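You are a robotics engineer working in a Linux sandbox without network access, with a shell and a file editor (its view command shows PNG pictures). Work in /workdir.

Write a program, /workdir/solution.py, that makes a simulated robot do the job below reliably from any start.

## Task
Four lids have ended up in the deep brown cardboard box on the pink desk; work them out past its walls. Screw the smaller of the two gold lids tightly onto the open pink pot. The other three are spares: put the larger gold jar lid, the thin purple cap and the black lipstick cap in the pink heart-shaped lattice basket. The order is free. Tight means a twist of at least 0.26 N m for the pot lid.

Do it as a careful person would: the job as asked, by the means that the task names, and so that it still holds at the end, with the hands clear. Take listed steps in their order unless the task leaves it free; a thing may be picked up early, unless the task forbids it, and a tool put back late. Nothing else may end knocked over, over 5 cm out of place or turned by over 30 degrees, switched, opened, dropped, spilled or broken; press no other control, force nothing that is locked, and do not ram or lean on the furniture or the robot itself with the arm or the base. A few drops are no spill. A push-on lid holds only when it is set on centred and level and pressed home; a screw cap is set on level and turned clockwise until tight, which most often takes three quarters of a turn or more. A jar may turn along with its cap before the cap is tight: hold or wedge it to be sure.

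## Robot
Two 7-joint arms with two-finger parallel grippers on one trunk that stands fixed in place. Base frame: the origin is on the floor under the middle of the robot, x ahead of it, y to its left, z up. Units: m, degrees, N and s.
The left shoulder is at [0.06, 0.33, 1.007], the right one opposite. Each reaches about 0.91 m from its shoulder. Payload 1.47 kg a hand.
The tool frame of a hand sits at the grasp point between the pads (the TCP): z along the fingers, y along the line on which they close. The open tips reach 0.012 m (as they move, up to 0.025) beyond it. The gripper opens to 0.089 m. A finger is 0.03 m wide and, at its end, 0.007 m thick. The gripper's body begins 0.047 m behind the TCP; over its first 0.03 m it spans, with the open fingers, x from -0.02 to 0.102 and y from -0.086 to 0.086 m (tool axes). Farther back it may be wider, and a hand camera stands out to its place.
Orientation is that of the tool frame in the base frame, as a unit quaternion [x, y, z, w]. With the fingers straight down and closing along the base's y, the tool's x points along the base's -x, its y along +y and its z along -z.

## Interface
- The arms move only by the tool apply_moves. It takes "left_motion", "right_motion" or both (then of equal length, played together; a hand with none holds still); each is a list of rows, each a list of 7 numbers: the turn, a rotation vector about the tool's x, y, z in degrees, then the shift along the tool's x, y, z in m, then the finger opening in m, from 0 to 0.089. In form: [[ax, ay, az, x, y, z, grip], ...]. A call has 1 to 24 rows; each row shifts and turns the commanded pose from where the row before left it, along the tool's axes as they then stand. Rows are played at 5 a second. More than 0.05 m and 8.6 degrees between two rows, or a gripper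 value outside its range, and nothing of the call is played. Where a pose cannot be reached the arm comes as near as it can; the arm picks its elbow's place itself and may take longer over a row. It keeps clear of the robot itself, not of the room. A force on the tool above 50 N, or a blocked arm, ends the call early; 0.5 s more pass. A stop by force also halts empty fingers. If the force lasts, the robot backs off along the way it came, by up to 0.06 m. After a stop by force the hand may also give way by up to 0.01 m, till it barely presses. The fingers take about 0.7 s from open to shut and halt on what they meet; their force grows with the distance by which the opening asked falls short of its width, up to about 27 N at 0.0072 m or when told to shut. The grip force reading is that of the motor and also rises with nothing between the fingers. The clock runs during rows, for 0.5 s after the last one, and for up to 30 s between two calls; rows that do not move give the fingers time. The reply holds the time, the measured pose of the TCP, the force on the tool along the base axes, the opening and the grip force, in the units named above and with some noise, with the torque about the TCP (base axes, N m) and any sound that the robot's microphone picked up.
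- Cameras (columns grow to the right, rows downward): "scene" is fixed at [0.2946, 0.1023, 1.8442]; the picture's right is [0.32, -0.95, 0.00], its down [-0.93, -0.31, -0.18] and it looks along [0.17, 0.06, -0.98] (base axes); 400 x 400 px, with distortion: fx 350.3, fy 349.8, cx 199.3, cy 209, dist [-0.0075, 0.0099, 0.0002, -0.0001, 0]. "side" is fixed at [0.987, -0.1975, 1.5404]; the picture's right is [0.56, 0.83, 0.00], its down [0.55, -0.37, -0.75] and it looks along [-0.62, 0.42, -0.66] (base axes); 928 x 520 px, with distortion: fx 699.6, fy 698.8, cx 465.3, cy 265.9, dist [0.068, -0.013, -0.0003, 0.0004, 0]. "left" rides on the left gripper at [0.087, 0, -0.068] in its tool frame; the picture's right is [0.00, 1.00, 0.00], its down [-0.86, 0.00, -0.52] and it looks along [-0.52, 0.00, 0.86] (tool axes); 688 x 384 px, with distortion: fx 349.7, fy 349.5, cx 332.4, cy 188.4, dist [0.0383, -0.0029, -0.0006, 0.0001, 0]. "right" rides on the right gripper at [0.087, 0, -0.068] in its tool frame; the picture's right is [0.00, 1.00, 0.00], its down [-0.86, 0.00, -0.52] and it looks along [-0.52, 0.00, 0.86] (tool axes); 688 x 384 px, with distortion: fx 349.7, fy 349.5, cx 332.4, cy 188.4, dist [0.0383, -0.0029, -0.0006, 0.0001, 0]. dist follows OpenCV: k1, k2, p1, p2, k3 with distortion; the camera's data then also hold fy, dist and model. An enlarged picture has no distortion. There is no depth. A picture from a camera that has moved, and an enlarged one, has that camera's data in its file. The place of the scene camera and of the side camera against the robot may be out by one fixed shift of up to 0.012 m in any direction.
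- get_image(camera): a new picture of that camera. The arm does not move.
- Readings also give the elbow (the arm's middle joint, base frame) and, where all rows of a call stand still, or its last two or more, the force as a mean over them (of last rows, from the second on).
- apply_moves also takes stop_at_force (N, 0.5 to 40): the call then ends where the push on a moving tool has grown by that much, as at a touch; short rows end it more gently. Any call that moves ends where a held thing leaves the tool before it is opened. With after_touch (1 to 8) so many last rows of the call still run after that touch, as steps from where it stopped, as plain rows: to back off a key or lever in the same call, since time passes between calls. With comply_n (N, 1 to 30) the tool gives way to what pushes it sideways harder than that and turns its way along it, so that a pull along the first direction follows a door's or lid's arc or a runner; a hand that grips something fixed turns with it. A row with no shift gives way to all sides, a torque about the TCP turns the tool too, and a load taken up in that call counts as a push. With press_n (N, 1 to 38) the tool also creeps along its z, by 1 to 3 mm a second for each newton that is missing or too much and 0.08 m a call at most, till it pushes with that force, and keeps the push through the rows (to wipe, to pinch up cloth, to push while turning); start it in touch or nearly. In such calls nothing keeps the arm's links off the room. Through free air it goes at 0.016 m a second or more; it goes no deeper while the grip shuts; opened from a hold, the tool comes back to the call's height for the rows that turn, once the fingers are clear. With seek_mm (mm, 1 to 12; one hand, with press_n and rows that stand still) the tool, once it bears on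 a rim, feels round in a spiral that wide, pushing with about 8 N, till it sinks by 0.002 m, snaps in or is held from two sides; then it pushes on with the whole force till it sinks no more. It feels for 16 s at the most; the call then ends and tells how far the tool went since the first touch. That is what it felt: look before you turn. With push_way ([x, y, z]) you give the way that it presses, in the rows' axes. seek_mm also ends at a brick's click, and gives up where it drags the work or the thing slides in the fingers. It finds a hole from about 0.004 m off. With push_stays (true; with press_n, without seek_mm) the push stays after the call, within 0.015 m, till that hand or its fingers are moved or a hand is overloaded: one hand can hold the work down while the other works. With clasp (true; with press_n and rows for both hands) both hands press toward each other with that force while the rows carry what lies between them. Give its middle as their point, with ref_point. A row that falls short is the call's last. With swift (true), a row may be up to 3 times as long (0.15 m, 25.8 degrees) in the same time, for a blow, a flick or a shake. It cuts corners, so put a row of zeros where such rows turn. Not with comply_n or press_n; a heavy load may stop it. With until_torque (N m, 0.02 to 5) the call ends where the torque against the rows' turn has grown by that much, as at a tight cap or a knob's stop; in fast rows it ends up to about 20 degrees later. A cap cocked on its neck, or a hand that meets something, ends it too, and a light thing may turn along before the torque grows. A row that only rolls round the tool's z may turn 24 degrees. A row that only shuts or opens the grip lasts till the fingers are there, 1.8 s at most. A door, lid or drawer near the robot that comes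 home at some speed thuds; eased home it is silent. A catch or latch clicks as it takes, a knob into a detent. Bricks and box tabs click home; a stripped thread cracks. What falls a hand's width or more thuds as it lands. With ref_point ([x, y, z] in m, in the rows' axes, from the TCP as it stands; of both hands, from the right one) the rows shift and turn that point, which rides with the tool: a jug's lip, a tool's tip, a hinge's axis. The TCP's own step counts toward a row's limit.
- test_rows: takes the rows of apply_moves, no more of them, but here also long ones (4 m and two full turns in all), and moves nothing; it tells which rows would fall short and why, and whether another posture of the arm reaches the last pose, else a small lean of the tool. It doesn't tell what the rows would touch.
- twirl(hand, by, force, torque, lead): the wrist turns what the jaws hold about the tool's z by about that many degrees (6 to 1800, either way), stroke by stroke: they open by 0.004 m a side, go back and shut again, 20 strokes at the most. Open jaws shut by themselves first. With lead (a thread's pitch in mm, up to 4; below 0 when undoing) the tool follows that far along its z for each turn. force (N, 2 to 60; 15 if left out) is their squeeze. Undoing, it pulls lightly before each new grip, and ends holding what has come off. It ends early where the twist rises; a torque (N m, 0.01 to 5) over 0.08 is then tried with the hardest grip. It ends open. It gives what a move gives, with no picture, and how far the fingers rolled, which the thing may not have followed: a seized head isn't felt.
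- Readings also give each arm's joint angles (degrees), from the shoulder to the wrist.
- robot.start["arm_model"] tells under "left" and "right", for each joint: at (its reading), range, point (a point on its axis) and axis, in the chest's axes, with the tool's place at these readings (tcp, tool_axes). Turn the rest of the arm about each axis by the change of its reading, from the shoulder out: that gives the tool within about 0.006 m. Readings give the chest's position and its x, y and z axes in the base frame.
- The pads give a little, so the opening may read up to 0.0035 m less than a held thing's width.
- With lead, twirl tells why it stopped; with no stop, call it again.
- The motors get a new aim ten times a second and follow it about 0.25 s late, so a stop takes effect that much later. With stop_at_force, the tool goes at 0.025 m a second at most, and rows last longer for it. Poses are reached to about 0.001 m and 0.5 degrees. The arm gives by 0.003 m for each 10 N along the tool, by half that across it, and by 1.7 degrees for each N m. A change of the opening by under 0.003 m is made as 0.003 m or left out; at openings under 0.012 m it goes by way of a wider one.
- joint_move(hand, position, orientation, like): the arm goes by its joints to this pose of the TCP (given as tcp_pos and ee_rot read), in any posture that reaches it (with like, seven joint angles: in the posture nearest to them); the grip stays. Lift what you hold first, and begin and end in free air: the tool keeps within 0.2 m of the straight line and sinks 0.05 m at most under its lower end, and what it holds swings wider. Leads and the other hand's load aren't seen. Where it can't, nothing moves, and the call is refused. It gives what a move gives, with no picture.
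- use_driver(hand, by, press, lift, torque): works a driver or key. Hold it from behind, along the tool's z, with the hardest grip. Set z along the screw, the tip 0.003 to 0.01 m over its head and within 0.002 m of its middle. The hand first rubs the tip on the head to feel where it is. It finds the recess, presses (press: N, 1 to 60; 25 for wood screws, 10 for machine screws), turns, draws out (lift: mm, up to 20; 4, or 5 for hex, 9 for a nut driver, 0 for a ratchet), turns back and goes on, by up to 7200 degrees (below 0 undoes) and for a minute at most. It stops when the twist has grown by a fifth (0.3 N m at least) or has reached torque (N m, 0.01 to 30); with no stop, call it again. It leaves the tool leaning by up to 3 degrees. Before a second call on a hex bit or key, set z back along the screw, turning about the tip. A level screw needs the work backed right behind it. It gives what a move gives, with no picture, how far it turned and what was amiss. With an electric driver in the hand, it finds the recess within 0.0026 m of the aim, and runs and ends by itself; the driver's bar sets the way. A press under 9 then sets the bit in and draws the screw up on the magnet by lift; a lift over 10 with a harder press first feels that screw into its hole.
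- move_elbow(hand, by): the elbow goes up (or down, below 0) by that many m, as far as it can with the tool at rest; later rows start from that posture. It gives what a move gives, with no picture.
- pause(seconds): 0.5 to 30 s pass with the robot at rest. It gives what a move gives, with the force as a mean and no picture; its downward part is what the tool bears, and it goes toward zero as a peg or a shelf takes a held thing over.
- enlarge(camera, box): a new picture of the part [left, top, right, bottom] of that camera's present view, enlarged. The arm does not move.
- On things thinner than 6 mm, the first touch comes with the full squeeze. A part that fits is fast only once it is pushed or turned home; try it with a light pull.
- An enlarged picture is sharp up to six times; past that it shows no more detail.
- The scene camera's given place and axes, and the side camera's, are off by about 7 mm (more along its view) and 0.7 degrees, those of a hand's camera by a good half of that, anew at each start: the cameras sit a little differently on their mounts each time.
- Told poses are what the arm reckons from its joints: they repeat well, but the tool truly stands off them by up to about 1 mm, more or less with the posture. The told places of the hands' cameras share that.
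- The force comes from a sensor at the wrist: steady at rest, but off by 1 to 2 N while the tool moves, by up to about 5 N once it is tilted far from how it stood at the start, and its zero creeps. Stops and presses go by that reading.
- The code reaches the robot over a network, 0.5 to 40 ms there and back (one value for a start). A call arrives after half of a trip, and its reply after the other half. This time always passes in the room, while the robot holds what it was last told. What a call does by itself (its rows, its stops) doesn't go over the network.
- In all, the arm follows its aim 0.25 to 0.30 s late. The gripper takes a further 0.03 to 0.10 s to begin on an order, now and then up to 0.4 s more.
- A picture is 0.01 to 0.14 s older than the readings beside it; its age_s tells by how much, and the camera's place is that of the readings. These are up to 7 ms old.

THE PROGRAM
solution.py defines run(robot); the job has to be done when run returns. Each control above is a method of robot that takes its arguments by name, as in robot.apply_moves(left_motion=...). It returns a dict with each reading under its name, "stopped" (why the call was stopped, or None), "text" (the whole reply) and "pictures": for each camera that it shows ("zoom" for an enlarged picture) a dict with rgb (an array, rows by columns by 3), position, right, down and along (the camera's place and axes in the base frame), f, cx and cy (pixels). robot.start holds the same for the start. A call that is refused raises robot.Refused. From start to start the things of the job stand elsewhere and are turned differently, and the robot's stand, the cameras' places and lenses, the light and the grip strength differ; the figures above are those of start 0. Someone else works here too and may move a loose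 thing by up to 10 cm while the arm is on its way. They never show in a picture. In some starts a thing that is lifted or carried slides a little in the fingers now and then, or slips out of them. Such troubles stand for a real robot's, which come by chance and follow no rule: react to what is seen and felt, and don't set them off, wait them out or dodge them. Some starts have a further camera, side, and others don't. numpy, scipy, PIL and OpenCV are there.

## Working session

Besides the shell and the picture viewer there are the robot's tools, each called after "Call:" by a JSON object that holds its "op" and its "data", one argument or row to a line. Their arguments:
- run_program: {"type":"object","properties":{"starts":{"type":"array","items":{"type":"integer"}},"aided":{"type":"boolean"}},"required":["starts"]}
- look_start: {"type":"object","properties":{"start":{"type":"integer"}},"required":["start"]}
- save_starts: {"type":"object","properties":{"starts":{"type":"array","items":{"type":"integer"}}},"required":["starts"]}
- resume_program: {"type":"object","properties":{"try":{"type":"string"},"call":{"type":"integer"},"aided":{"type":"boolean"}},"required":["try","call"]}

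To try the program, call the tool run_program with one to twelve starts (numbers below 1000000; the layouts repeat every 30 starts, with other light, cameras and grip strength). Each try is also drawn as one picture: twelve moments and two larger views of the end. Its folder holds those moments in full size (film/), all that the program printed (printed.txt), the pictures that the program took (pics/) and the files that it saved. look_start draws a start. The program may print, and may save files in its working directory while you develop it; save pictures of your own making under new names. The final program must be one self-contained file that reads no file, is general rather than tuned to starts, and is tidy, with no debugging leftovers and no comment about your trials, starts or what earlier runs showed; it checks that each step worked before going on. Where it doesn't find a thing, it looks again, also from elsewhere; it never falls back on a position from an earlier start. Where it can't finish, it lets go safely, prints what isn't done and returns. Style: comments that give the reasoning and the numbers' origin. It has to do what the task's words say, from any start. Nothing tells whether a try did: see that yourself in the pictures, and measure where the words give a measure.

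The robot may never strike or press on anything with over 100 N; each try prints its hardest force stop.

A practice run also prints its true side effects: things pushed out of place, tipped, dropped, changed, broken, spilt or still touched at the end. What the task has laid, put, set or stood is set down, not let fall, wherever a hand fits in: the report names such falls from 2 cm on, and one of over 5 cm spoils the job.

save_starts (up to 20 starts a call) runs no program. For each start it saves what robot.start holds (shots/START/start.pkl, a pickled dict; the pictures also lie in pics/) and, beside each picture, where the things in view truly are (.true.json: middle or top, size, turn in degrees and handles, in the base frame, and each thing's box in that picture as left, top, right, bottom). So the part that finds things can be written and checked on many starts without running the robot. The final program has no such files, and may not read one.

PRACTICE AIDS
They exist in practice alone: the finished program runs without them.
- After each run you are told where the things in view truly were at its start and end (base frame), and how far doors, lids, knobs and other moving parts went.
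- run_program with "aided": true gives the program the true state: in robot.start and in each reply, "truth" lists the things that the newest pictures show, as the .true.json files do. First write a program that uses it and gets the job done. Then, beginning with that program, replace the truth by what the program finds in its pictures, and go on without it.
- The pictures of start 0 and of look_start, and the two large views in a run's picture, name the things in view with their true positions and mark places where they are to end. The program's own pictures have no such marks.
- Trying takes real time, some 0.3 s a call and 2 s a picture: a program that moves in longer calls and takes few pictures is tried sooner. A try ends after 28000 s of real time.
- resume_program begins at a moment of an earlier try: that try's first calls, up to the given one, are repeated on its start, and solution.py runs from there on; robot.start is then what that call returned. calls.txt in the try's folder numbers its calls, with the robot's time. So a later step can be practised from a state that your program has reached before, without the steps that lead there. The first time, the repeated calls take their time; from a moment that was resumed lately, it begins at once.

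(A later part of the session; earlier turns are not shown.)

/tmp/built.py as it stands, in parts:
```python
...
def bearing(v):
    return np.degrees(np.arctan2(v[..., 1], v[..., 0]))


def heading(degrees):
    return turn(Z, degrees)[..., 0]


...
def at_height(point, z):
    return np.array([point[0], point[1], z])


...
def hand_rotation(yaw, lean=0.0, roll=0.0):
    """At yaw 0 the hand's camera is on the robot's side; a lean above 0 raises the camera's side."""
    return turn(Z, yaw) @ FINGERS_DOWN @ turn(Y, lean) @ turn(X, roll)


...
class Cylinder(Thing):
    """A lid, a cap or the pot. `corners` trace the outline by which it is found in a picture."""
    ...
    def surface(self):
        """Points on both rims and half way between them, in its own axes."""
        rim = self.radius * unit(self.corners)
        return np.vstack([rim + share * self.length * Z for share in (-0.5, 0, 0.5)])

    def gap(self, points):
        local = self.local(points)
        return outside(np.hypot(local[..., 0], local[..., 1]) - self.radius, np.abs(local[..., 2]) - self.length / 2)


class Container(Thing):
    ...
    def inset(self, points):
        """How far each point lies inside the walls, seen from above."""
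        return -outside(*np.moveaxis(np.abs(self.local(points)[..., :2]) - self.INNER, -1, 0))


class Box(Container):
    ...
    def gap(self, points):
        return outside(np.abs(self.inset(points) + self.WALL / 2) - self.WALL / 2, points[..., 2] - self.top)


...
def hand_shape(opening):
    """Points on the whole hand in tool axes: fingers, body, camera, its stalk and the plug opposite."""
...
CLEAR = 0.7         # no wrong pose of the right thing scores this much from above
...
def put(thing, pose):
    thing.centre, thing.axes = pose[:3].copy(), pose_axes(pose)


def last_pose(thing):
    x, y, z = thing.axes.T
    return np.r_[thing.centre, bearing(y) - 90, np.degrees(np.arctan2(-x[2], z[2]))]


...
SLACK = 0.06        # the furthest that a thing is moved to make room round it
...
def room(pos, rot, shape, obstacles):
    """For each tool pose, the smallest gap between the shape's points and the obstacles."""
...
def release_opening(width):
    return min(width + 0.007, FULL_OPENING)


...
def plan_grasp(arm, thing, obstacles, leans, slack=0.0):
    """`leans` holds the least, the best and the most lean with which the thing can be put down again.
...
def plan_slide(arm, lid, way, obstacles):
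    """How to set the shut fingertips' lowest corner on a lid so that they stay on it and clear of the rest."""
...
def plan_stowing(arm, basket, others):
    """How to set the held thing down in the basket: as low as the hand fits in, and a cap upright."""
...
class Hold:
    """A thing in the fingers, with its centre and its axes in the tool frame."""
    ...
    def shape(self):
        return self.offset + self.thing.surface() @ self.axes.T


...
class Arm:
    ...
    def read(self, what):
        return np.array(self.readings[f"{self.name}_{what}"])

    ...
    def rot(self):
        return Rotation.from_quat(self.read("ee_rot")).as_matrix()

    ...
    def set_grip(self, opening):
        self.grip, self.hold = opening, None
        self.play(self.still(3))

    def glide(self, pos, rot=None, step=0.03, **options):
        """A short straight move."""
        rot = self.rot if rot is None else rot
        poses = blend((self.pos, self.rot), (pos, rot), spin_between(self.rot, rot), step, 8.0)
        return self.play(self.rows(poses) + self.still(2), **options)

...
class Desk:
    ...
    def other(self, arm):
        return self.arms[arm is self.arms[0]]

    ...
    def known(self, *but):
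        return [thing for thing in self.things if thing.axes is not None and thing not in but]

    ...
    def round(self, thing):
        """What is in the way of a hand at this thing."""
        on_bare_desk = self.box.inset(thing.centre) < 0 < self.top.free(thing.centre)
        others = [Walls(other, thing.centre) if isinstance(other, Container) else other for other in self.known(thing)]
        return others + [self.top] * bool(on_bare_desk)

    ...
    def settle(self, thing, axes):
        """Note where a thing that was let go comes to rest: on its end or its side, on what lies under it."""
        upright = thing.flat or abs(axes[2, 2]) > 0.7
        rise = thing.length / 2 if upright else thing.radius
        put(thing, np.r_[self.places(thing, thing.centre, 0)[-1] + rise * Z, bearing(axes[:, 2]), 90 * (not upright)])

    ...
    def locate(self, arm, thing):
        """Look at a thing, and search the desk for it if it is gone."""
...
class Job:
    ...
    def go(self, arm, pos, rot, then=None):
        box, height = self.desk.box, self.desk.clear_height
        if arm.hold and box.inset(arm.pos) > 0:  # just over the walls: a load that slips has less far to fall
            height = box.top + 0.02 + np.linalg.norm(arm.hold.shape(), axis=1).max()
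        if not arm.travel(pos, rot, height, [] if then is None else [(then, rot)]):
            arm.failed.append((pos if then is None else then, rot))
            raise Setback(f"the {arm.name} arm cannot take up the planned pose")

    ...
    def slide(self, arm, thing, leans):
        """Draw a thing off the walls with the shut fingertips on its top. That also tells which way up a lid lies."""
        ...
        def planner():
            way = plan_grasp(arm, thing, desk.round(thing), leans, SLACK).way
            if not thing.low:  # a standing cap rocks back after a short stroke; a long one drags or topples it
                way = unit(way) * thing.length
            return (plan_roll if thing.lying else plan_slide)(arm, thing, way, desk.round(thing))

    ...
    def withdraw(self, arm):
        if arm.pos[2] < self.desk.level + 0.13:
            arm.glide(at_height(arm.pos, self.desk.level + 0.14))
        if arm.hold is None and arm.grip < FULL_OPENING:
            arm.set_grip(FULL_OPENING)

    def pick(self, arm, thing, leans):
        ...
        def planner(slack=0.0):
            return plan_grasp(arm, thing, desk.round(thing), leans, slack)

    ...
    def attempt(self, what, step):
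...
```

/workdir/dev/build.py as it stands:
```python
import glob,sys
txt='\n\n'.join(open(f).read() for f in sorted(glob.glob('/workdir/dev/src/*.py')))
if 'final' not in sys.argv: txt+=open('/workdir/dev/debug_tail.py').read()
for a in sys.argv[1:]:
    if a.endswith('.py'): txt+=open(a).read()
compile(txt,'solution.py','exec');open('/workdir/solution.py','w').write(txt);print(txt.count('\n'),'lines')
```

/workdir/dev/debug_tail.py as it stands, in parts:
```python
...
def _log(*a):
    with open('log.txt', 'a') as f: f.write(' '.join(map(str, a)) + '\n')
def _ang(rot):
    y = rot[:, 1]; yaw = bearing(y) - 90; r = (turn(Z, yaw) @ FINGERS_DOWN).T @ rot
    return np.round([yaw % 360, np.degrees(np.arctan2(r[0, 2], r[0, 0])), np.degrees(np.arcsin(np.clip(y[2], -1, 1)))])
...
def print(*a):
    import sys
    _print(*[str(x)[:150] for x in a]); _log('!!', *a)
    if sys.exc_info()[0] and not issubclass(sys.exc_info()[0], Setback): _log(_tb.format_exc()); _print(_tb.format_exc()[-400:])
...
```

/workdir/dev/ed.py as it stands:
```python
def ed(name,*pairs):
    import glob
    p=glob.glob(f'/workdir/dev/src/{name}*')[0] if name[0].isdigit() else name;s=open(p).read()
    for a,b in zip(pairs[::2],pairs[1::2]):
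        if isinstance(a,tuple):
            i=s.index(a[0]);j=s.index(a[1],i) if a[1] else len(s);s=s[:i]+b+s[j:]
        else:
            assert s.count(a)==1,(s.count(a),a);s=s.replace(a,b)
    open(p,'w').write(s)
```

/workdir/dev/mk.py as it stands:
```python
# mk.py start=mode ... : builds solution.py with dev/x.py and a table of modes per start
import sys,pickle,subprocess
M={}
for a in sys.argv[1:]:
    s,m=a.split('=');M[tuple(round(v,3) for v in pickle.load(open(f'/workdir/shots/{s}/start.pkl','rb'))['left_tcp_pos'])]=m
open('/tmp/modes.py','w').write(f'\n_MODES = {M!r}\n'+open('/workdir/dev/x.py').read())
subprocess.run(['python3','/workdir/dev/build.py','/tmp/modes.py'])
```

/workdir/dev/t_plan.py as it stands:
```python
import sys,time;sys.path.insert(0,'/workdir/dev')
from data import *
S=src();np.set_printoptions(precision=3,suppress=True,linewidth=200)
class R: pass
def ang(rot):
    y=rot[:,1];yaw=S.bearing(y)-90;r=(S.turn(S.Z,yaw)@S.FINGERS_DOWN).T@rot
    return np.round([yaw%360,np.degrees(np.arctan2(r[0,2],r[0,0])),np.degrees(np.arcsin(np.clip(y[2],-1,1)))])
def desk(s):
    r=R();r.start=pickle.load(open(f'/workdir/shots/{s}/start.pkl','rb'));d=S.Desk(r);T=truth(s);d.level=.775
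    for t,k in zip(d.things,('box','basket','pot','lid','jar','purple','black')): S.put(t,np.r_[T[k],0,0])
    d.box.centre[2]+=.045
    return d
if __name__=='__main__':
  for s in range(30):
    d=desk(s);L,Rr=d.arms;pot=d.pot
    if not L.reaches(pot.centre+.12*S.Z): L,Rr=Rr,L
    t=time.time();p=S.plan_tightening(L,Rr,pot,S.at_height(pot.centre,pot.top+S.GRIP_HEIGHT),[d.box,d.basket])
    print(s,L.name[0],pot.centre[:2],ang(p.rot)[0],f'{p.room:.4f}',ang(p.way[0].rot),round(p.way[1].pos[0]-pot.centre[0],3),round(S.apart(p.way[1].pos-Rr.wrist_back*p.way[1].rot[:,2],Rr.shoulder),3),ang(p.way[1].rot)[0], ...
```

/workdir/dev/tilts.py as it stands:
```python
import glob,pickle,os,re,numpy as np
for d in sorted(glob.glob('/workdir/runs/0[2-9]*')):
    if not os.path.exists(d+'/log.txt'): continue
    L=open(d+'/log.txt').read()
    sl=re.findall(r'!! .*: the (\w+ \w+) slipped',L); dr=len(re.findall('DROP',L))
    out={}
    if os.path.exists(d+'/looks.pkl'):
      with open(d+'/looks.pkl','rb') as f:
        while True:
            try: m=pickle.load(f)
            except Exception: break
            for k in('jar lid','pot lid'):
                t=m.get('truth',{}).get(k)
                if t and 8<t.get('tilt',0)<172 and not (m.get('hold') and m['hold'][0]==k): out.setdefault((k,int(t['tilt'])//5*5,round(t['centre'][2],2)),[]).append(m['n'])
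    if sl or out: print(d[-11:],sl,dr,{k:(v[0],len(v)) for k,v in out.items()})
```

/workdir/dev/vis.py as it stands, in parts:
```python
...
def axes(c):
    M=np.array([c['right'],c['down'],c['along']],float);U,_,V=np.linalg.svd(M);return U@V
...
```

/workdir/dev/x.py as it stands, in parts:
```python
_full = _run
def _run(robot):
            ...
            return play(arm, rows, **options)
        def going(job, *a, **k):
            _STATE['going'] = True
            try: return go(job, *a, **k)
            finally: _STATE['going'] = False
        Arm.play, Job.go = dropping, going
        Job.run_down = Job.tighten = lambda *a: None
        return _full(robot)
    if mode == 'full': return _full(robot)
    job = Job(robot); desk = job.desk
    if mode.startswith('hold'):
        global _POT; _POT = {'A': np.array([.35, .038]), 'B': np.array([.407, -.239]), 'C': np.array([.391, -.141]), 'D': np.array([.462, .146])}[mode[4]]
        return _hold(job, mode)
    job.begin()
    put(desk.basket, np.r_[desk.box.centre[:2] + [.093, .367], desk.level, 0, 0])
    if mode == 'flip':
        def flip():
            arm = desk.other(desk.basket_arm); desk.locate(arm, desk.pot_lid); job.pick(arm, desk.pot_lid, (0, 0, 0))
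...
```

```bash
cd /workdir; python3 - <<'EOF'
import sys;sys.path.insert(0,'dev')
from ed import ed
ed('15','''        self.upturned = None  # whether a lid lies hollow side up, once that has been felt
''','''        self.upturned = None  # whether a lid lies hollow side up, once that has been felt
        self.slipped = False  # whether it has fallen since it was last taken
''')
ed('25','''TILT_SEEN = 0.75    # a lid that is free to tilt fits more gold patches, and its true outline scores 0.8 to 1
''','''TILT_SEEN = 0.85    # a lid that is free to tilt fits more gold patches; from above its true outline scores over 0.9
''')
ed('40','''                self.hold = thing.upturned = None
''','''                self.hold, thing.upturned, thing.slipped = None, None, True
''')
ed('50','''        if thing.flat and fresh[1] < CLEAR:''','''        if thing.flat and thing.slipped and fresh[1] < CLEAR:''',
'''            elif base is self.pot or base.flat and not base.tilted and base.width > thing.width and thing is not self.pot:
''','''            elif base is self.pot or base.flat and not base.tilted and thing is not self.pot and base.width > thing.width:
''')
ed('30','''def plan_roll(''','''def plan_flattening(arm, lid, obstacles):
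    """A tilted lid is drawn by its highest point away from the nearest wall, so that it slides down or topples."""
    points = lid.centre + lid.surface() @ lid.axes.T
    crest = Cylinder("crest", lid.colour, 0.03, 0.0)
    crest.centre, crest.axes = points[points[:, 2] > lid.top - 0.003].mean(0), np.eye(3)
    ways = np.outer([1, -1], lid.radius * heading(bearing(lid.axes[:, 2])))
    way = max(ways, key=lambda way: min(obstacle.gap(lid.centre + 1.5 * way) for obstacle in obstacles))
    return plan_slide(arm, crest, way, obstacles)


def plan_roll(''')
ed('60','''        def planner():
            way = plan_grasp(arm, thing, desk.round(thing), leans, SLACK).way
''','''        def planner():
            if thing.tilted:
                return plan_flattening(arm, thing, desk.round(thing))
            way = plan_grasp(arm, thing, desk.round(thing), leans, SLACK).way
''','''        if thing.flat:
            thing.upturned = height''','''        if thing.flat and not thing.tilted:
            thing.upturned = height''',
'''            unfelt = thing is desk.pot_lid and thing.upturned is None
            if not unfelt and (gap''','''            must_slide = thing.tilted or thing is desk.pot_lid and thing.upturned is None
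            if not must_slide and (gap''',
'''        offset = (thing.centre - arm.pos) @ arm.rot * [1, 0, 1]  # the pads centre it between them
''','''        thing.slipped = False
        offset = (thing.centre - arm.pos) @ arm.rot * [1, 0, 1]  # the pads centre it between them
''')
EOF
cat > dev/t_stow2.py <<'EOF'
import sys,time;sys.path.insert(0,'/workdir/dev')
from t_plan import *
rng=np.random.default_rng(int(sys.argv[1]))
for k in range(10):
    d=desk(int(rng.choice([0,3,5,14])));arm=d.basket_arm;b=d.basket;lid=d.jar_lid
    while True:
        tilt=rng.choice([90,90,70,50,30]);t=np.radians(tilt)
        S.put(lid,np.r_[b.centre+[rng.uniform(-.04,.04),rng.uniform(-.07,.07),.004+.041*np.sin(t)+.007*np.cos(t)],rng.uniform(0,360),tilt])
        pts=lid.centre+lid.surface()@lid.axes.T;ins=b.inset(pts)
        if ins.min()>0 and (tilt==90 or ins[pts[:,2].argmax()]<.006): break
    stowed=[lid];out=[f'{((lid.centre-b.centre)*1e3).round()} {S.last_pose(lid)[3:].round()}']
    for t in d.caps:
        g=S.plan_grasp(arm,t,[d.box],(-30,0,35),S.SLACK)
        pos=g.pos-g.way
        arm.hold=S.Hold(t,(t.centre-pos)@g.rot*[1,0,1],g.rot.T@t.axes,g.width,(pos,g.rot))
        p=S.plan_stowing(arm,b,stowed)
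        low=(p.pos+arm.hold.shape()@p.rot.T)[:,2].min()-b.centre[2]-b.FLOOR
        out.append(f"{t.name[:3]} {ang(p.rot)} {((p.pos-b.centre)*1e3).round()} h{low*1e3:3.0f} r{p.room*1e3:4.1f}")
        t.centre=p.pos+p.rot@arm.hold.offset;d.settle(t,p.rot@arm.hold.axes);stowed.append(t)
    print(' | '.join(out),flush=True)
EOF
export OMP_NUM_THREADS=1; (python3 dev/t_stow2.py 1 > /tmp/a.txt & python3 dev/t_stow2.py 2 > /tmp/b.txt; wait); cat /tmp/a.txt /tmp/b.txt
```

```text
[  3. -31.  45.] [58. 90.] | pur [352.   0.  -0.] [-7. 41. 73.] h  0 r 3.1 | lip [345.  -7.   1.] [11. 32. 57.] h  0 r 3.0
[-20. -14.  45.] [-19.  90.] | pur [345.  -2.   1.] [  1. -40.  73.] h -0 r 3.1 | lip [357.  -1.   0.] [12. 12. 56.] h  0 r 3.0
[  1. -27.  45.] [63. 90.] | pur [352.   0.  -0.] [-7. 41. 73.] h  0 r 3.0 | lip [347.  -6.   1.] [12. 32. 57.] h  0 r 3.1
[  3. -10.  45.] [44. 90.] | pur [360.  -1.  -0.] [ 7. 43. 73.] h  0 r 3.0 | lip [351.   0.   0.] [-15.  45.  94.] h 38 r 3.0
[ 17. -27.  45.] [-175.   90.] | pur [353.   0.   0.] [-8. 42. 73.] h  0 r 3.1 | lip [360.   0.  -0.] [-12.   1.  56.] h  0 r 3.2
[ 4. 10. 45.] [47. 90.] | pur [345.   0.  -0.] [-10. -32.  73.] h  0 r 3.3 | lip [346.  -9.   0.] [  5. -40.  91.] h 34 r 3.0
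[-27. -26.  45.] [-168.   90.] | pur [353.   0.   0.] [-7. 42. 73.] h  0 r 3.2 | lip [ 5. -0. -0.] [-2.  2. 56.] h  0 r 3.0
[-6.  5. 45.] [-203.   90.] | pur [345.  -6.   1.] [  8. -40.  73.] h -0 r 3.1 | lip [359.   0.  -9.] [-23.  51.  97.] h 40 r 2.0
[ -0. -12.  45.] [-113.   90.] | pur [352.   0.  -0.] [-7. 39. 73.] h -0 r 3.4 | lip [345.  -8.  -3.] [13. 34. 59.] h  2 r 3.0
[ 2.  6. 45.] [-181.   90.] | pur [346.   0.   0.] [-16. -48.  94.] h 21 r 3.0 | lip [359.   1.  -6.] [-23.  42.  82.] h 25 r 2.5
[-5. 24. 45.] [-208.   90.] | pur [345.  -1.   0.] [ -4. -40.  73.] h  0 r 3.1 | lip [360.  -8.   0.] [ 17. -36.  57.] h  0 r 3.0
[-1. 17. 45.] [-179.   90.] | pur [346.  -0.   0.] [-16. -41.  87.] h 14 r 3.1 | lip [350.  -7.   0.] [  2. -45.  94.] h 38 r 3.1
[10. 26. 45.] [37. 90.] | pur [345.  -0.  -0.] [ -8. -23.  73.] h  0 r 3.2 | lip [346. -12.   1.] [ 14. -37.  64.] h  7 r 3.0
[-12.  29.  45.] [16. 90.] | pur [345.   0.   0.] [-11. -37.  73.] h  0 r 3.1 | lip [356.  -7.  -2.] [19.  1. 57.] h  0 r 3.0
[ 14. -31.  45.] [-27.  90.] | pur [352.   0.  -0.] [-7. 36. 73.] h  0 r 3.1 | lip [355.   2.  -3.] [-13.  -4.  62.] h  6 r 3.0
[-11.   2.  45.] [-183.   90.] | pur [346. -10.   3.] [ 10. -40.  73.] h  0 r 3.1 | lip [360.  -4.   0.] [17. 28. 57.] h  0 r 3.0
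[ 3. 25. 45.] [-121.   90.] | pur [345.  -0.  -0.] [ -8. -22.  73.] h  0 r 3.2 | lip [346. -11.   4.] [ 10. -30.  57.] h  0 r 3.1
[  4. -15.  45.] [-163.   90.] | pur [ 0.  0. -1.] [-11.  44.  88.] h 14 r 3.0 | lip [347.  -9.   3.] [ 6. 43. 95.] h 38 r 3.0
[-21.  29.  45.] [-5. 90.] | pur [345.  -2.   0.] [ -6. -40.  73.] h  0 r 3.0 | lip [354.  -1.  -0.] [ 3. -1. 56.] h  0 r 3.1
[-28.   9.  45.] [-5. 90.] | pur [345.  -0.   0.] [ -8. -37.  73.] h  0 r 3.2 | lip [355.  -0.   0.] [-3.  3. 56.] h  0 r 3.0
```

```bash
cd /workdir; python3 - <<'EOF'
import sys;sys.path.insert(0,'dev')
from ed import ed
ed('/workdir/dev/x.py','''    if mode == 'full': return _full(robot)
''','''    if mode.startswith('lean'):
        stow = Job.stow; angles = [int(mode[4:6]), int(mode[6:8])]; off = int(mode[8:] or 0) / 1000
        def lean(job, lid, angle, side):
            desk = job.desk; arm = desk.basket_arm if side > 0 else desk.other(desk.basket_arm)
            desk.locate(arm, lid); job.pick(arm, lid, (30, 34, 40)); hold = arm.hold
            grasp = _ang(hold.origin[1])[1]
            rots = [hand_rotation(yaw, grasp - angle) for yaw in (90, 270)]
            rot = max(rots, key=lambda r: -side * (r @ hold.axes)[1, 2])
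            pts = hold.shape() @ rot.T
            pos = np.array([desk.box.centre[0] + .025, desk.box.centre[1] + side * (.112 - off - (pts[:, 1] * side).max()), desk.level + .008 - pts[:, 2].min()])
            while room(pos, rot, hand_shape(release_opening(hold.width)), desk.known()) < .003: pos[2] += .002
            _log('> DROP', lid.name, angle, pos)
            job.go(arm, at_height(pos, 1.0), rot); arm.glide(pos, rot, stop_at_force=4); arm.set_grip(release_opening(hold.width))
            arm.glide(arm.pos - .05 * rot[:, 2]); job.withdraw(arm)
            lid.slipped, lid.upturned, lid.axes = True, None, None
        def stowing(job, thing):
            if angles[0]:
                a, angles[0] = angles[0], 0; lean(job, job.desk.jar_lid, a, 1)
            return stow(job, thing) if thing.flat else None
        close = Job.close_pot
        def closing(job):
            if angles[1]:
                a, angles[1] = angles[1], 0; lean(job, job.desk.pot_lid, a, -1)
            return close(job)
        Job.stow, Job.close_pot = stowing, closing
        Job.run_down = Job.tighten = lambda *a: None
        return _full(robot)
    if mode == 'full': return _full(robot)
''')
EOF
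python3 dev/mk.py 0=lean6065 3=lean7575 2=lean9090 7=lean888830 5=lean7080 13=lean8560
```

```text
2107 lines
```

Call:
{"op": "run_program", "data": {
  "starts": [0,3,2,7,5,13],
  "aided": true
}}

```text
start 0: the program ran to its end; ended at 390 s after 215 calls; force stops 0; side effects: none; picture: runs/041_start0/film.png
truly, at the start (base frame, m): rose balm pot middle [0.397, -0.086, 0.797], turned 96.0 degrees; jar lid middle [0.595, 0.07, 0.786], turned -90.0 degrees; lattice basket top [0.663, 0.387, 0.779], turned -90.0 degrees; lipstick cap middle [0.535, 0.02, 0.8], turned -90.0 degrees; marker cap middle [0.525, 0.08, 0.808], turned -90.0 degrees; gold hair clip middle [0.395, 0.232, 0.78], turned -2.0 degrees; finger ring middle [0.479, 0.251, 0.798], turned -79.0 degrees; finger ring middle [0.477, 0.282, 0.798], turned -84.0 degrees; finger ring middle [0.477, 0.313, 0.798], turned -93.0 degrees; finger ring middle [0.522, 0.257, 0.798], turned -82.0 degrees; finger ring middle [0.518, 0.284, 0.798], turned -81.0 degrees; finger ring middle [0.477, 0.344, 0.798], turned -94.0 degrees; finger ring middle [0.519, 0.314, 0.798], turned -80.0 degrees; finger ring middle [0.475, 0.371, 0.798], turned -78.0 degrees; ring tray middle [0.496, 0.329, 0.791], turned -87.0 degrees; finger ring middle [0.514, 0.347, 0.798], turned -79.0 degrees
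truly, at the end (base frame, m): rose balm pot middle [0.398, -0.084, 0.797], turned 96.0 degrees; jar lid middle [0.664, 0.404, 0.786], turned -15.0 degrees; lattice basket top [0.663, 0.387, 0.779], turned -90.0 degrees; lipstick cap middle [0.535, 0.02, 0.8], turned -90.0 degrees; marker cap middle [0.525, 0.08, 0.808], turned -90.0 degrees; finger ring middle [0.477, 0.344, 0.798], turned -94.0 degrees; finger ring middle [0.477, 0.313, 0.798], turned -93.0 degrees; finger ring middle [0.475, 0.371, 0.798], turned -78.0 degrees; finger ring middle [0.477, 0.282, 0.798], turned -84.0 degrees; finger ring middle [0.471, 0.402, 0.798], turned -88.0 degrees; finger ring middle [0.479, 0.251, 0.798], turned -79.0 degrees; gold hair clip middle [0.395, 0.232, 0.78], turned -2.0 degrees; finger ring middle [0.514, 0.347, 0.798], turned -79.0 degrees; finger ring middle [0.512, 0.372, 0.798], turned -92.0 degrees; finger ring middle [0.519, 0.314, 0.798], turned -80.0 degrees; finger ring middle [0.518, 0.284, 0.798], turned -81.0 degrees
truly, parts that move: pink desk upper left drawer slides from 0 (shut) to 220 (open) mm: 0 at the start, 0 to 0 on the way, 0 at the end; card terminal ok key slides from 0 (shut) to 3 (open) mm: -0 at the start, -0 to -0 on the way, -0 at the end; calculator seven key slides from 0 (shut) to 3 (open) mm: -0 at the start, -0 to -0 on the way, -0 at the end; calculator clear key slides from 0 (shut) to 3 (open) mm: -0 at the start, -0 to -0 on the way, -0 at the end; calculator one key slides from 0 (shut) to 3 (open) mm: -0 at the start, -0 to -0 on the way, -0 at the end; calculator four key slides from 0 (shut) to 3 (open) mm: -0 at the start, -0 to -0 on the way, -0 at the end; calculator zero key slides from 0 (shut) to 3 (open) mm: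 -0 at the start, -0 to -0 on the way, -0 at the end; calculator two key slides from 0 (shut) to 3 (open) mm: -0 at the start, -0 to -0 on the way, -0 at the end
the pot lid is screwed on with a twist of 0.00 N m

start 3: the program ran to its end; ended at 390 s after 215 calls; force stops 0; side effects: none; picture: runs/041_start3/film.png
truly, at the start (base frame, m): rose balm pot middle [0.367, 0.03, 0.797], turned -108.0 degrees; jar lid middle [0.545, 0.07, 0.786], turned -90.0 degrees; lattice basket top [0.613, 0.387, 0.779], turned -90.0 degrees; lipstick cap middle [0.485, 0.02, 0.8], turned -90.0 degrees; marker cap middle [0.475, 0.08, 0.808], turned -90.0 degrees; finger ring middle [0.429, 0.251, 0.798], turned -79.0 degrees; finger ring middle [0.427, 0.282, 0.798], turned -84.0 degrees; finger ring middle [0.427, 0.313, 0.798], turned -93.0 degrees; finger ring middle [0.468, 0.284, 0.798], turned -81.0 degrees; finger ring middle [0.472, 0.257, 0.798], turned -82.0 degrees; finger ring middle [0.427, 0.344, 0.798], turned -94.0 degrees; finger ring middle [0.469, 0.314, 0.798], turned -80.0 degrees; finger ring middle [0.425, 0.371, 0.798], turned -78.0 degrees; finger ring middle [0.464, 0.347, 0.798], turned -79.0 degrees; gold hair clip middle [0.345, 0.232, 0.78], turned -2.0 degrees; ring tray middle [0.446, 0.329, 0.791], turned -87.0 degrees
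truly, at the end (base frame, m): rose balm pot middle [0.367, 0.031, 0.797], turned -108.0 degrees; jar lid middle [0.612, 0.403, 0.786], turned 8.0 degrees; lattice basket top [0.611, 0.387, 0.779], turned -90.0 degrees; lipstick cap middle [0.485, 0.02, 0.8], turned -90.0 degrees; marker cap middle [0.475, 0.08, 0.808], turned -90.0 degrees; finger ring middle [0.427, 0.344, 0.798], turned -94.0 degrees; finger ring middle [0.427, 0.313, 0.798], turned -93.0 degrees; finger ring middle [0.425, 0.371, 0.798], turned -78.0 degrees; finger ring middle [0.427, 0.282, 0.798], turned -84.0 degrees; finger ring middle [0.421, 0.402, 0.798], turned -88.0 degrees; finger ring middle [0.429, 0.251, 0.798], turned -79.0 degrees; finger ring middle [0.464, 0.347, 0.798], turned -79.0 degrees; finger ring middle [0.462, 0.372, 0.798], turned -92.0 degrees; finger ring middle [0.469, 0.314, 0.798], turned -80.0 degrees; finger ring middle [0.468, 0.284, 0.798], turned -81.0 degrees; finger ring middle [0.463, 0.404, 0.798], turned -86.0 degrees
truly, parts that move: card terminal ok key slides from 0 (shut) to 3 (open) mm: -0 at the start, -0 to -0 on the way, -0 at the end; calculator seven key slides from 0 (shut) to 3 (open) mm: -0 at the start, -0 to -0 on the way, -0 at the end; calculator clear key slides from 0 (shut) to 3 (open) mm: -0 at the start, -0 to -0 on the way, -0 at the end; calculator one key slides from 0 (shut) to 3 (open) mm: -0 at the start, -0 to -0 on the way, -0 at the end; calculator four key slides from 0 (shut) to 3 (open) mm: -0 at the start, -0 to -0 on the way, -0 at the end; calculator zero key slides from 0 (shut) to 3 (open) mm: -0 at the start, -0 to -0 on the way, -0 at the end; calculator two key slides from 0 (shut) to 3 (open) mm: -0 at the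 start, -0 to -0 on the way, -0 at the end; calculator five key slides from 0 (shut) to 3 (open) mm: -0 at the start, -0 to -0 on the way, -0 at the end
screw the lid onto the pot: the pot lid slipped out of the fingers
the pot lid is screwed on with a twist of 0.00 N m

start 2: the program ran to its end; ended at 363 s after 205 calls; force stops 0; side effects: none; picture: runs/041_start2/film.png
truly, at the start (base frame, m): rose balm pot middle [0.407, -0.121, 0.797], turned -46.0 degrees; jar lid middle [0.595, 0.02, 0.786], turned -90.0 degrees; lattice basket top [0.663, 0.337, 0.779], turned -90.0 degrees; lipstick cap middle [0.535, -0.03, 0.8], turned -90.0 degrees; marker cap middle [0.525, 0.03, 0.808], turned -90.0 degrees; gold hair clip middle [0.395, 0.182, 0.78], turned -2.0 degrees; finger ring middle [0.479, 0.202, 0.798], turned -79.0 degrees; finger ring middle [0.477, 0.232, 0.798], turned -84.0 degrees; open mailing box middle [0.57, -0.03, 0.82], turned -90.0 degrees; finger ring middle [0.477, 0.263, 0.798], turned -93.0 degrees; finger ring middle [0.477, 0.294, 0.798], turned -94.0 degrees; finger ring middle [0.522, 0.207, 0.798], turned -82.0 degrees; finger ring middle [0.518, 0.234, 0.798], turned -81.0 degrees; finger ring middle [0.475, 0.321, 0.798], turned -78.0 degrees; pot lid middle [0.6, -0.09, 0.786], turned -90.0 degrees; finger ring middle [0.519, 0.264, 0.798], turned -80.0 degrees
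truly, at the end (base frame, m): rose balm pot middle [0.406, -0.119, 0.797], turned -46.0 degrees; jar lid middle [0.66, 0.355, 0.786], turned 64.0 degrees; lattice basket top [0.661, 0.338, 0.779], turned -89.0 degrees; lipstick cap middle [0.535, -0.03, 0.8], turned -90.0 degrees; marker cap middle [0.525, 0.03, 0.808], turned -90.0 degrees; finger ring middle [0.471, 0.352, 0.798], turned -88.0 degrees; finger ring middle [0.475, 0.321, 0.798], turned -78.0 degrees; finger ring middle [0.477, 0.294, 0.798], turned -94.0 degrees; finger ring middle [0.477, 0.263, 0.798], turned -93.0 degrees; finger ring middle [0.477, 0.232, 0.798], turned -84.0 degrees; finger ring middle [0.512, 0.322, 0.798], turned -92.0 degrees; pot lid middle [0.406, -0.119, 0.819], turned 156.0 degrees; finger ring middle [0.513, 0.355, 0.798], turned -86.0 degrees; finger ring middle [0.513, 0.297, 0.798], turned -79.0 degrees; finger ring middle [0.479, 0.202, 0.798], turned -79.0 degrees; ring tray middle [0.496, 0.279, 0.791], turned -87.0 degrees
truly, parts that move: card terminal ok key slides from 0 (shut) to 3 (open) mm: -0 at the start, -0 to -0 on the way, -0 at the end; calculator seven key slides from 0 (shut) to 3 (open) mm: -0 at the start, -0 to -0 on the way, -0 at the end; calculator clear key slides from 0 (shut) to 3 (open) mm: -0 at the start, -0 to -0 on the way, -0 at the end; calculator one key slides from 0 (shut) to 3 (open) mm: -0 at the start, -0 to -0 on the way, -0 at the end; calculator four key slides from 0 (shut) to 3 (open) mm: -0 at the start, -0 to -0 on the way, -0 at the end; calculator zero key slides from 0 (shut) to 3 (open) mm: -0 at the start, -0 to -0 on the way, -0 at the end; calculator two key slides from 0 (shut) to 3 (open) mm: -0 at the start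, -0 to -0 on the way, -0 at the end; calculator five key slides from 0 (shut) to 3 (open) mm: -0 at the start, -0 to -0 on the way, -0 at the end
put the jar lid in the basket: the left arm cannot take up the planned pose
the pot lid is screwed on with a twist of 0.00 N m

start 7: the program ran to its end; ended at 332 s after 188 calls; force stops 0; side effects: none; picture: runs/041_start7/film.png
truly, at the start (base frame, m): rose balm pot middle [0.41, 0.152, 0.797], turned -96.0 degrees; jar lid middle [0.595, 0.07, 0.786], turned -90.0 degrees; lattice basket top [0.663, 0.387, 0.779], turned -90.0 degrees; lipstick cap middle [0.535, 0.02, 0.8], turned -90.0 degrees; marker cap middle [0.525, 0.08, 0.808], turned -90.0 degrees; open mailing box middle [0.57, 0.02, 0.82], turned -90.0 degrees; pot lid middle [0.6, -0.04, 0.786], turned -90.0 degrees; gold hair clip middle [0.395, 0.232, 0.78], turned -2.0 degrees; finger ring middle [0.479, 0.251, 0.798], turned -79.0 degrees; finger ring middle [0.477, 0.282, 0.798], turned -84.0 degrees; finger ring middle [0.477, 0.313, 0.798], turned -93.0 degrees; finger ring middle [0.477, 0.344, 0.798], turned -94.0 degrees
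truly, at the end (base frame, m): rose balm pot middle [0.411, 0.151, 0.797], turned -96.0 degrees; jar lid middle [0.661, 0.405, 0.786], turned 61.0 degrees; lattice basket top [0.661, 0.387, 0.779], turned -90.0 degrees; lipstick cap middle [0.535, 0.02, 0.8], turned -90.0 degrees; marker cap middle [0.525, 0.08, 0.808], turned -90.0 degrees; pot lid middle [0.411, 0.151, 0.819], turned -30.0 degrees; finger ring middle [0.477, 0.313, 0.798], turned -93.0 degrees; finger ring middle [0.477, 0.344, 0.798], turned -94.0 degrees; finger ring middle [0.475, 0.371, 0.798], turned -78.0 degrees; finger ring middle [0.477, 0.282, 0.798], turned -84.0 degrees; finger ring middle [0.471, 0.402, 0.798], turned -88.0 degrees; finger ring middle [0.479, 0.251, 0.798], turned -79.0 degrees; gold hair clip middle [0.395, 0.232, 0.78], turned -2.0 degrees; finger ring middle [0.514, 0.347, 0.798], turned -79.0 degrees; finger ring middle [0.512, 0.372, 0.798], turned -92.0 degrees; finger ring middle [0.519, 0.314, 0.798], turned -80.0 degrees
truly, parts that move: card terminal ok key slides from 0 (shut) to 3 (open) mm: -0 at the start, -0 to -0 on the way, -0 at the end; calculator seven key slides from 0 (shut) to 3 (open) mm: -0 at the start, -0 to -0 on the way, -0 at the end; calculator clear key slides from 0 (shut) to 3 (open) mm: -0 at the start, -0 to -0 on the way, -0 at the end; calculator one key slides from 0 (shut) to 3 (open) mm: -0 at the start, -0 to -0 on the way, -0 at the end; calculator four key slides from 0 (shut) to 3 (open) mm: -0 at the start, -0 to -0 on the way, -0 at the end; calculator zero key slides from 0 (shut) to 3 (open) mm: -0 at the start, -0 to -0 on the way, -0 at the end; calculator two key slides from 0 (shut) to 3 (open) mm: -0 at the start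, -0 to -0 on the way, -0 at the end; calculator five key slides from 0 (shut) to 3 (open) mm: -0 at the start, -0 to -0 on the way, -0 at the end
put the jar lid in the basket: the left arm cannot take up the planned pose
screw the lid onto the pot: the right arm cannot take up the planned pose
the pot lid is screwed on with a twist of 0.00 N m

start 5: the program ran to its end; ended at 356 s after 202 calls; force stops 0; side effects: none; picture: runs/041_start5/film.png
truly, at the start (base frame, m): rose balm pot middle [0.466, 0.038, 0.797], turned -59.0 degrees; jar lid middle [0.645, -0.03, 0.786], turned -90.0 degrees; lattice basket top [0.713, 0.287, 0.779], turned -90.0 degrees; lipstick cap middle [0.585, -0.08, 0.8], turned -90.0 degrees; marker cap middle [0.575, -0.02, 0.808], turned -90.0 degrees; gold hair clip middle [0.445, 0.132, 0.78], turned -2.0 degrees; finger ring middle [0.527, 0.182, 0.798], turned -84.0 degrees; finger ring middle [0.527, 0.213, 0.798], turned -93.0 degrees; open mailing box middle [0.62, -0.08, 0.82], turned -90.0 degrees; finger ring middle [0.529, 0.151, 0.798], turned -79.0 degrees; finger ring middle [0.527, 0.244, 0.798], turned -94.0 degrees; finger ring middle [0.525, 0.271, 0.798], turned -78.0 degrees
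truly, at the end (base frame, m): rose balm pot middle [0.466, 0.036, 0.797], turned -59.0 degrees; jar lid middle [0.714, 0.302, 0.786], turned 63.0 degrees; lattice basket top [0.713, 0.287, 0.779], turned -90.0 degrees; lipstick cap middle [0.585, -0.08, 0.8], turned -90.0 degrees; marker cap middle [0.575, -0.02, 0.808], turned -90.0 degrees; finger ring middle [0.521, 0.301, 0.798], turned -88.0 degrees; finger ring middle [0.525, 0.271, 0.798], turned -78.0 degrees; finger ring middle [0.527, 0.244, 0.798], turned -94.0 degrees
truly, parts that move: calculator seven key slides from 0 (shut) to 3 (open) mm: -0 at the start, -0 to -0 on the way, -0 at the end; calculator clear key slides from 0 (shut) to 3 (open) mm: -0 at the start, -0 to -0 on the way, -0 at the end; calculator one key slides from 0 (shut) to 3 (open) mm: -0 at the start, -0 to -0 on the way, -0 at the end; calculator four key slides from 0 (shut) to 3 (open) mm: -0 at the start, -0 to -0 on the way, -0 at the end; calculator zero key slides from 0 (shut) to 3 (open) mm: -0 at the start, -0 to -0 on the way, -0 at the end; calculator two key slides from 0 (shut) to 3 (open) mm: -0 at the start, -0 to -0 on the way, -0 at the end; calculator five key slides from 0 (shut) to 3 (open) mm: -0 at the start, -0 to -0 on the way, -0 at the end; calculator eight key slides from 0 (shut) to 3 (open) mm: -0 at the start, -0 to -0 on the way, -0 at the end
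put the jar lid in the basket: the left arm cannot take up the planned pose
the pot lid is screwed on with a twist of 0.00 N m

start 13: the program ran to its end; ended at 366 s after 211 calls; force stops 0; side effects: none; picture: runs/041_start13/film.png
truly, at the start (base frame, m): rose balm pot middle [0.42, 0.105, 0.797], turned -72.0 degrees; jar lid middle [0.595, 0.02, 0.786], turned -90.0 degrees; lattice basket top [0.663, 0.337, 0.779], turned -90.0 degrees; lipstick cap middle [0.535, -0.03, 0.8], turned -90.0 degrees; marker cap middle [0.525, 0.03, 0.808], turned -90.0 degrees; finger ring middle [0.477, 0.263, 0.798], turned -93.0 degrees; finger ring middle [0.477, 0.232, 0.798], turned -84.0 degrees; finger ring middle [0.477, 0.294, 0.798], turned -94.0 degrees; finger ring middle [0.479, 0.201, 0.798], turned -79.0 degrees; finger ring middle [0.475, 0.321, 0.798], turned -78.0 degrees; gold hair clip middle [0.395, 0.182, 0.78], turned -2.0 degrees; finger ring middle [0.471, 0.352, 0.798], turned -88.0 degrees; finger ring middle [0.518, 0.234, 0.798], turned -81.0 degrees; finger ring middle [0.519, 0.264, 0.798], turned -80.0 degrees; finger ring middle [0.514, 0.297, 0.798], turned -79.0 degrees; ring tray middle [0.496, 0.279, 0.791], turned -87.0 degrees
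truly, at the end (base frame, m): rose balm pot middle [0.42, 0.105, 0.797], turned -72.0 degrees; jar lid middle [0.661, 0.359, 0.786], turned 59.0 degrees; lattice basket top [0.663, 0.337, 0.779], turned -90.0 degrees; lipstick cap middle [0.535, -0.03, 0.8], turned -90.0 degrees; marker cap middle [0.525, 0.03, 0.808], turned -90.0 degrees; finger ring middle [0.471, 0.352, 0.798], turned -88.0 degrees; finger ring middle [0.475, 0.321, 0.798], turned -78.0 degrees; finger ring middle [0.477, 0.294, 0.798], turned -94.0 degrees; finger ring middle [0.477, 0.263, 0.798], turned -93.0 degrees; finger ring middle [0.477, 0.232, 0.798], turned -84.0 degrees; finger ring middle [0.512, 0.322, 0.798], turned -92.0 degrees; finger ring middle [0.513, 0.354, 0.798], turned -86.0 degrees; finger ring middle [0.514, 0.297, 0.798], turned -79.0 degrees; finger ring middle [0.479, 0.201, 0.798], turned -79.0 degrees; ring tray middle [0.496, 0.279, 0.791], turned -87.0 degrees; finger ring middle [0.519, 0.264, 0.798], turned -80.0 degrees
truly, parts that move: card terminal ok key slides from 0 (shut) to 3 (open) mm: -0 at the start, -0 to -0 on the way, -0 at the end; calculator seven key slides from 0 (shut) to 3 (open) mm: -0 at the start, -0 to -0 on the way, -0 at the end; calculator clear key slides from 0 (shut) to 3 (open) mm: -0 at the start, -0 to -0 on the way, -0 at the end; calculator one key slides from 0 (shut) to 3 (open) mm: -0 at the start, -0 to -0 on the way, -0 at the end; calculator four key slides from 0 (shut) to 3 (open) mm: -0 at the start, -0 to -0 on the way, -0 at the end; calculator zero key slides from 0 (shut) to 3 (open) mm: -0 at the start, -0 to -0 on the way, -0 at the end; calculator two key slides from 0 (shut) to 3 (open) mm: -0 at the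 start, -0 to -0 on the way, -0 at the end; calculator five key slides from 0 (shut) to 3 (open) mm: -0 at the start, -0 to -0 on the way, -0 at the end
put the jar lid in the basket: the left arm cannot take up the planned pose
screw the lid onto the pot: the pot lid slipped out of the fingers
the pot lid is screwed on with a twist of 0.00 N m
```

```bash
cd /workdir; python3 dev/tilts.py | grep 041; for s in 0 3 2 7 5 13; do echo == $s; grep -n "DROP\|^!!\|plan_flatt\|tilt [1-9][0-9] \|tilt 1[0-6][0-9] " runs/041_start$s/log.txt | cut -c1-170 | head -14; done
```

```text
041_start13 ['pot lid'] 2 {}
/041_start3 ['pot lid'] 2 {}
== 0
177:> DROP jar lid 60 [0.5958 0.0893 0.8722]
306:> DROP pot lid 65 [ 0.5949 -0.0533  0.8466]
389:!! the pot lid is screwed on with a twist of 0.00 N m
== 3
181:> DROP jar lid 75 [0.5436 0.0968 0.8786]
310:> DROP pot lid 75 [ 0.5456 -0.0577  0.8502]
313:!! screw the lid onto the pot: the pot lid slipped out of the fingers
397:!! the pot lid is screwed on with a twist of 0.00 N m
== 2
180:> DROP jar lid 90 [0.5946 0.0577 0.8814]
182:!! put the jar lid in the basket: the left arm cannot take up the planned pose
287:> DROP pot lid 90 [ 0.5951 -0.1133  0.8614]
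373:!! the pot lid is screwed on with a twist of 0.00 N m
== 7
181:> DROP jar lid 88 [0.5945 0.0769 0.8817]
183:!! put the jar lid in the basket: the left arm cannot take up the planned pose
290:> DROP pot lid 88 [ 0.5956 -0.0315  0.8603]
292:!! screw the lid onto the pot: the right arm cannot take up the planned pose
370:!! the pot lid is screwed on with a twist of 0.00 N m
== 5
175:> DROP jar lid 70 [ 0.6456 -0.0063  0.8791]
177:!! put the jar lid in the basket: the left arm cannot take up the planned pose
283:> DROP pot lid 80 [ 0.6456 -0.1582  0.8535]
368:!! the pot lid is screwed on with a twist of 0.00 N m
== 13
178:> DROP jar lid 85 [0.5952 0.0544 0.8792]
180:!! put the jar lid in the basket: the left arm cannot take up the planned pose
309:> DROP pot lid 60 [ 0.595  -0.102   0.8431]
311:!! screw the lid onto the pot: the pot lid slipped out of the fingers
392:!! the pot lid is screwed on with a twist of 0.00 N m
```

```bash
cd /workdir; cat /tmp/res.py; sed -n 84,92p runs/040_start83/calls.txt | cut -c1-150
```

```text
_full0 = _run
def _run(robot):
    import pickle
    _log('start keys', list(robot.start), list(robot.start.get('pictures', {})))
    if 'arm_model' not in robot.start:
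        robot.start['arm_model'] = _ARM
    robot.start['pictures'] = {c: robot.get_image(camera=c)['pictures'][c] for c in ('scene',)}
    job = Job(robot); job.attempt('survey', job.begin)
    job.attempt('cap', lambda: job.stow(job.desk.caps[1]))
_ARM = {'left': {'at': [64.69, -26.44, -24.25, 105.29, -10.6, 98.9, -138.91], 'range': [[-175.0, 175.0], [-116.0, 118.0], [-175.0, 175.0], [-3.0, 181.0], [-175.0, 175.0], [-95.0, 178.0], [-175.0, 175.0]], 'point': [[0.06, 0.33, 0.0], [0.06, 0.33, 0.0], [0.0042, 0.448, 0.2623], [0.042, 0.4184, 0.2837], [0.2977, 0.2149, 0.4121], [0.2977, 0.2149, 0.4121], [0.355, 0.1648, 0.3152]], 'axis': [[0.0, 0.0, -1.0], [0.904, 0.4275, 0.0], [0.1904, -0.4026, -0.8954], [0.667, 0.7222, -0.1829], [-0.745, 0.6487, -0.1555], [0.6568, 0.7541, -0.0013], [0.0002, 0.0015, 1.0]], 'slides': [False, False, False, False, False, False, False], 'tcp': [0.355, 0.1646, 0.1654], 'tool_axes': [[-1.0, -0.0005, 0.0002], [-0.0005, 1.0, -0.0015], [-0.0002, -0.0015, -1.0]]}, 'right': {'at': [-67.52, -35.57, 47.9, 114.37, 25.62, 91.17, 154.96], 'range': [[-175.0, 175.0], [-116.0, 118.0], [-175.0, 175.0], [-3.0, 181.0], [-175.0, 175.0], [-95.0, 178.0], [-175.0, 175.0]], 'point': [[0.06, -0.33, 0.0], [0.06, -0.33, 0.0], [-0.0052, -0.1725, 0.2383], [0.0418, -0.1841, 0.2588], [0.365, -0.2978, 0.3354], [0.365, -0.2978, 0.3354], [0.4339, -0.3298, 0.2384]], 'axis': [[0.0, 0.0, 1.0], [0.924, 0.3824, 0.0], [-0.2225, 0.5375, 0.8134], [0.3887, 0.814, -0.4317], [0.9063, -0.4223, 0.0197], [0.4224, 0.9064, 0.0006], [-0.0004, 0.0009, -1.0]], 'slides': [False, False, False, False, False, False, False], 'tcp': [0.4338, -0.3297, 0.0886], 'tool_axes': [[-1.0, -0.0009, 0.0004], [-0.0009, 1.0, 0.0009], [-0.0004, 0.0009, -1.0]]}}
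84 124.9 s apply_moves
85 125.7 s test_rows
86 130.4 s apply_moves
87 132.1 s apply_moves
88 132.2 s test_rows
89 137.5 s apply_moves
90 137.5 s get_image
91 137.6 s test_rows
92 140.8 s apply_moves
```

```bash
cd /workdir; python3 - <<'EOF'
s=open('/tmp/res.py').read()
s=s.replace("for c in ('scene',)}","for c in ('scene', 'left', 'right')}")
s=s.replace("""    job.attempt('cap', lambda: job.stow(job.desk.caps[1]))
""","""    job.desk.jar_lid.slipped = True
    for t in (job.desk.jar_lid, *job.desk.caps): job.attempt(t.name, lambda: job.stow(t))
    lid, arm = job.desk.jar_lid, job.desk.basket_arm
    job.desk.locate(arm, lid)
    for _ in range(3):
        if lid.tilted:
            job.attempt('flatten', lambda: job.slide(arm, lid, (0, 0, 0))); job.desk.locate(arm, lid)
""")
open('/tmp/res2.py','w').write(s)
EOF
python3 dev/build.py /tmp/res2.py
```

```text
2005 lines
```

Call:
{"op": "resume_program", "data": {
  "try": "040_start83",
  "call": 87,
  "aided": true
}}

```text
start 83: the program ran to its end; ended at 346 s after 136 calls; force stops 0; side effects: none; picture: runs/042_start83/film.png
truly, at the start (base frame, m): rose balm pot middle [0.462, 0.146, 0.797], turned 15.0 degrees; jar lid middle [0.645, 0.07, 0.786], turned -90.0 degrees; lattice basket top [0.713, 0.387, 0.779], turned -90.0 degrees; lipstick cap middle [0.585, 0.02, 0.8], turned -90.0 degrees; marker cap middle [0.575, 0.08, 0.808], turned -90.0 degrees; gold hair clip middle [0.445, 0.232, 0.78], turned -2.0 degrees; finger ring middle [0.529, 0.251, 0.798], turned -79.0 degrees; finger ring middle [0.527, 0.282, 0.798], turned -84.0 degrees; finger ring middle [0.527, 0.313, 0.798], turned -93.0 degrees; finger ring middle [0.527, 0.344, 0.798], turned -94.0 degrees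; open mailing box middle [0.62, 0.02, 0.82], turned -90.0 degrees; finger ring middle [0.525, 0.371, 0.798], turned -78.0 degrees; finger ring middle [0.572, 0.257, 0.798], turned -82.0 degrees; finger ring middle [0.568, 0.284, 0.798], turned -81.0 degrees
truly, at the end (base frame, m): rose balm pot middle [0.462, 0.146, 0.797], turned 15.0 degrees; jar lid middle [0.733, 0.411, 0.819], turned -49.0 degrees; lattice basket top [0.712, 0.391, 0.779], turned -90.0 degrees; lipstick cap middle [0.699, 0.427, 0.8], turned 103.0 degrees; marker cap middle [0.695, 0.35, 0.808], turned 59.0 degrees; pompom pen middle [0.801, 0.417, 0.877], turned -90.0 degrees; lattice basket middle [0.712, 0.391, 0.836], turned -90.0 degrees; pencil middle [0.835, 0.41, 0.854], turned -90.0 degrees; pen pot middle [0.813, 0.402, 0.83], turned -90.0 degrees; finger ring middle [0.563, 0.404, 0.798], turned -86.0 degrees; finger ring middle [0.562, 0.372, 0.798], turned -92.0 degrees; finger ring middle [0.564, 0.347, 0.798], turned -79.0 degrees; finger ring middle [0.569, 0.314, 0.798], turned -80.0 degrees; finger ring middle [0.525, 0.371, 0.798], turned -78.0 degrees; finger ring middle [0.521, 0.401, 0.798], turned -88.0 degrees; finger ring middle [0.568, 0.284, 0.798], turned -81.0 degrees
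truly, parts that move: card terminal ok key slides from 0 (shut) to 3 (open) mm: -0 at the start, -0 to -0 on the way, -0 at the end; calculator seven key slides from 0 (shut) to 3 (open) mm: -0 at the start, -0 to -0 on the way, -0 at the end; calculator clear key slides from 0 (shut) to 3 (open) mm: -0 at the start, -0 to -0 on the way, -0 at the end; calculator one key slides from 0 (shut) to 3 (open) mm: -0 at the start, -0 to -0 on the way, -0 at the end; calculator four key slides from 0 (shut) to 3 (open) mm: -0 at the start, -0 to -0 on the way, -0 at the end; calculator zero key slides from 0 (shut) to 3 (open) mm: -0 at the start, -0 to -0 on the way, -0 at the end; calculator two key slides from 0 (shut) to 3 (open) mm: -0 at the start, -0 to -0 on the way, -0 at the end; calculator five key slides from 0 (shut) to 3 (open) mm: -0 at the start, -0 to -0 on the way, -0 at the end
flatten: the hand has no room at the jar lid
flatten: the hand has no room at the jar lid
flatten: the hand has no room at the jar lid
flatten: the hand has no room at the jar lid
flatten: the hand has no room at the jar lid
flatten: the hand has no room at the jar lid
flatten: the hand has no room at the jar lid
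flatten: the hand has no room at the jar lid
flatten: the hand has no room at the jar lid
flatten: the hand has no room at the jar lid
flatten: the hand has no room at the jar lid
flatten: the hand has no room at the jar lid
```

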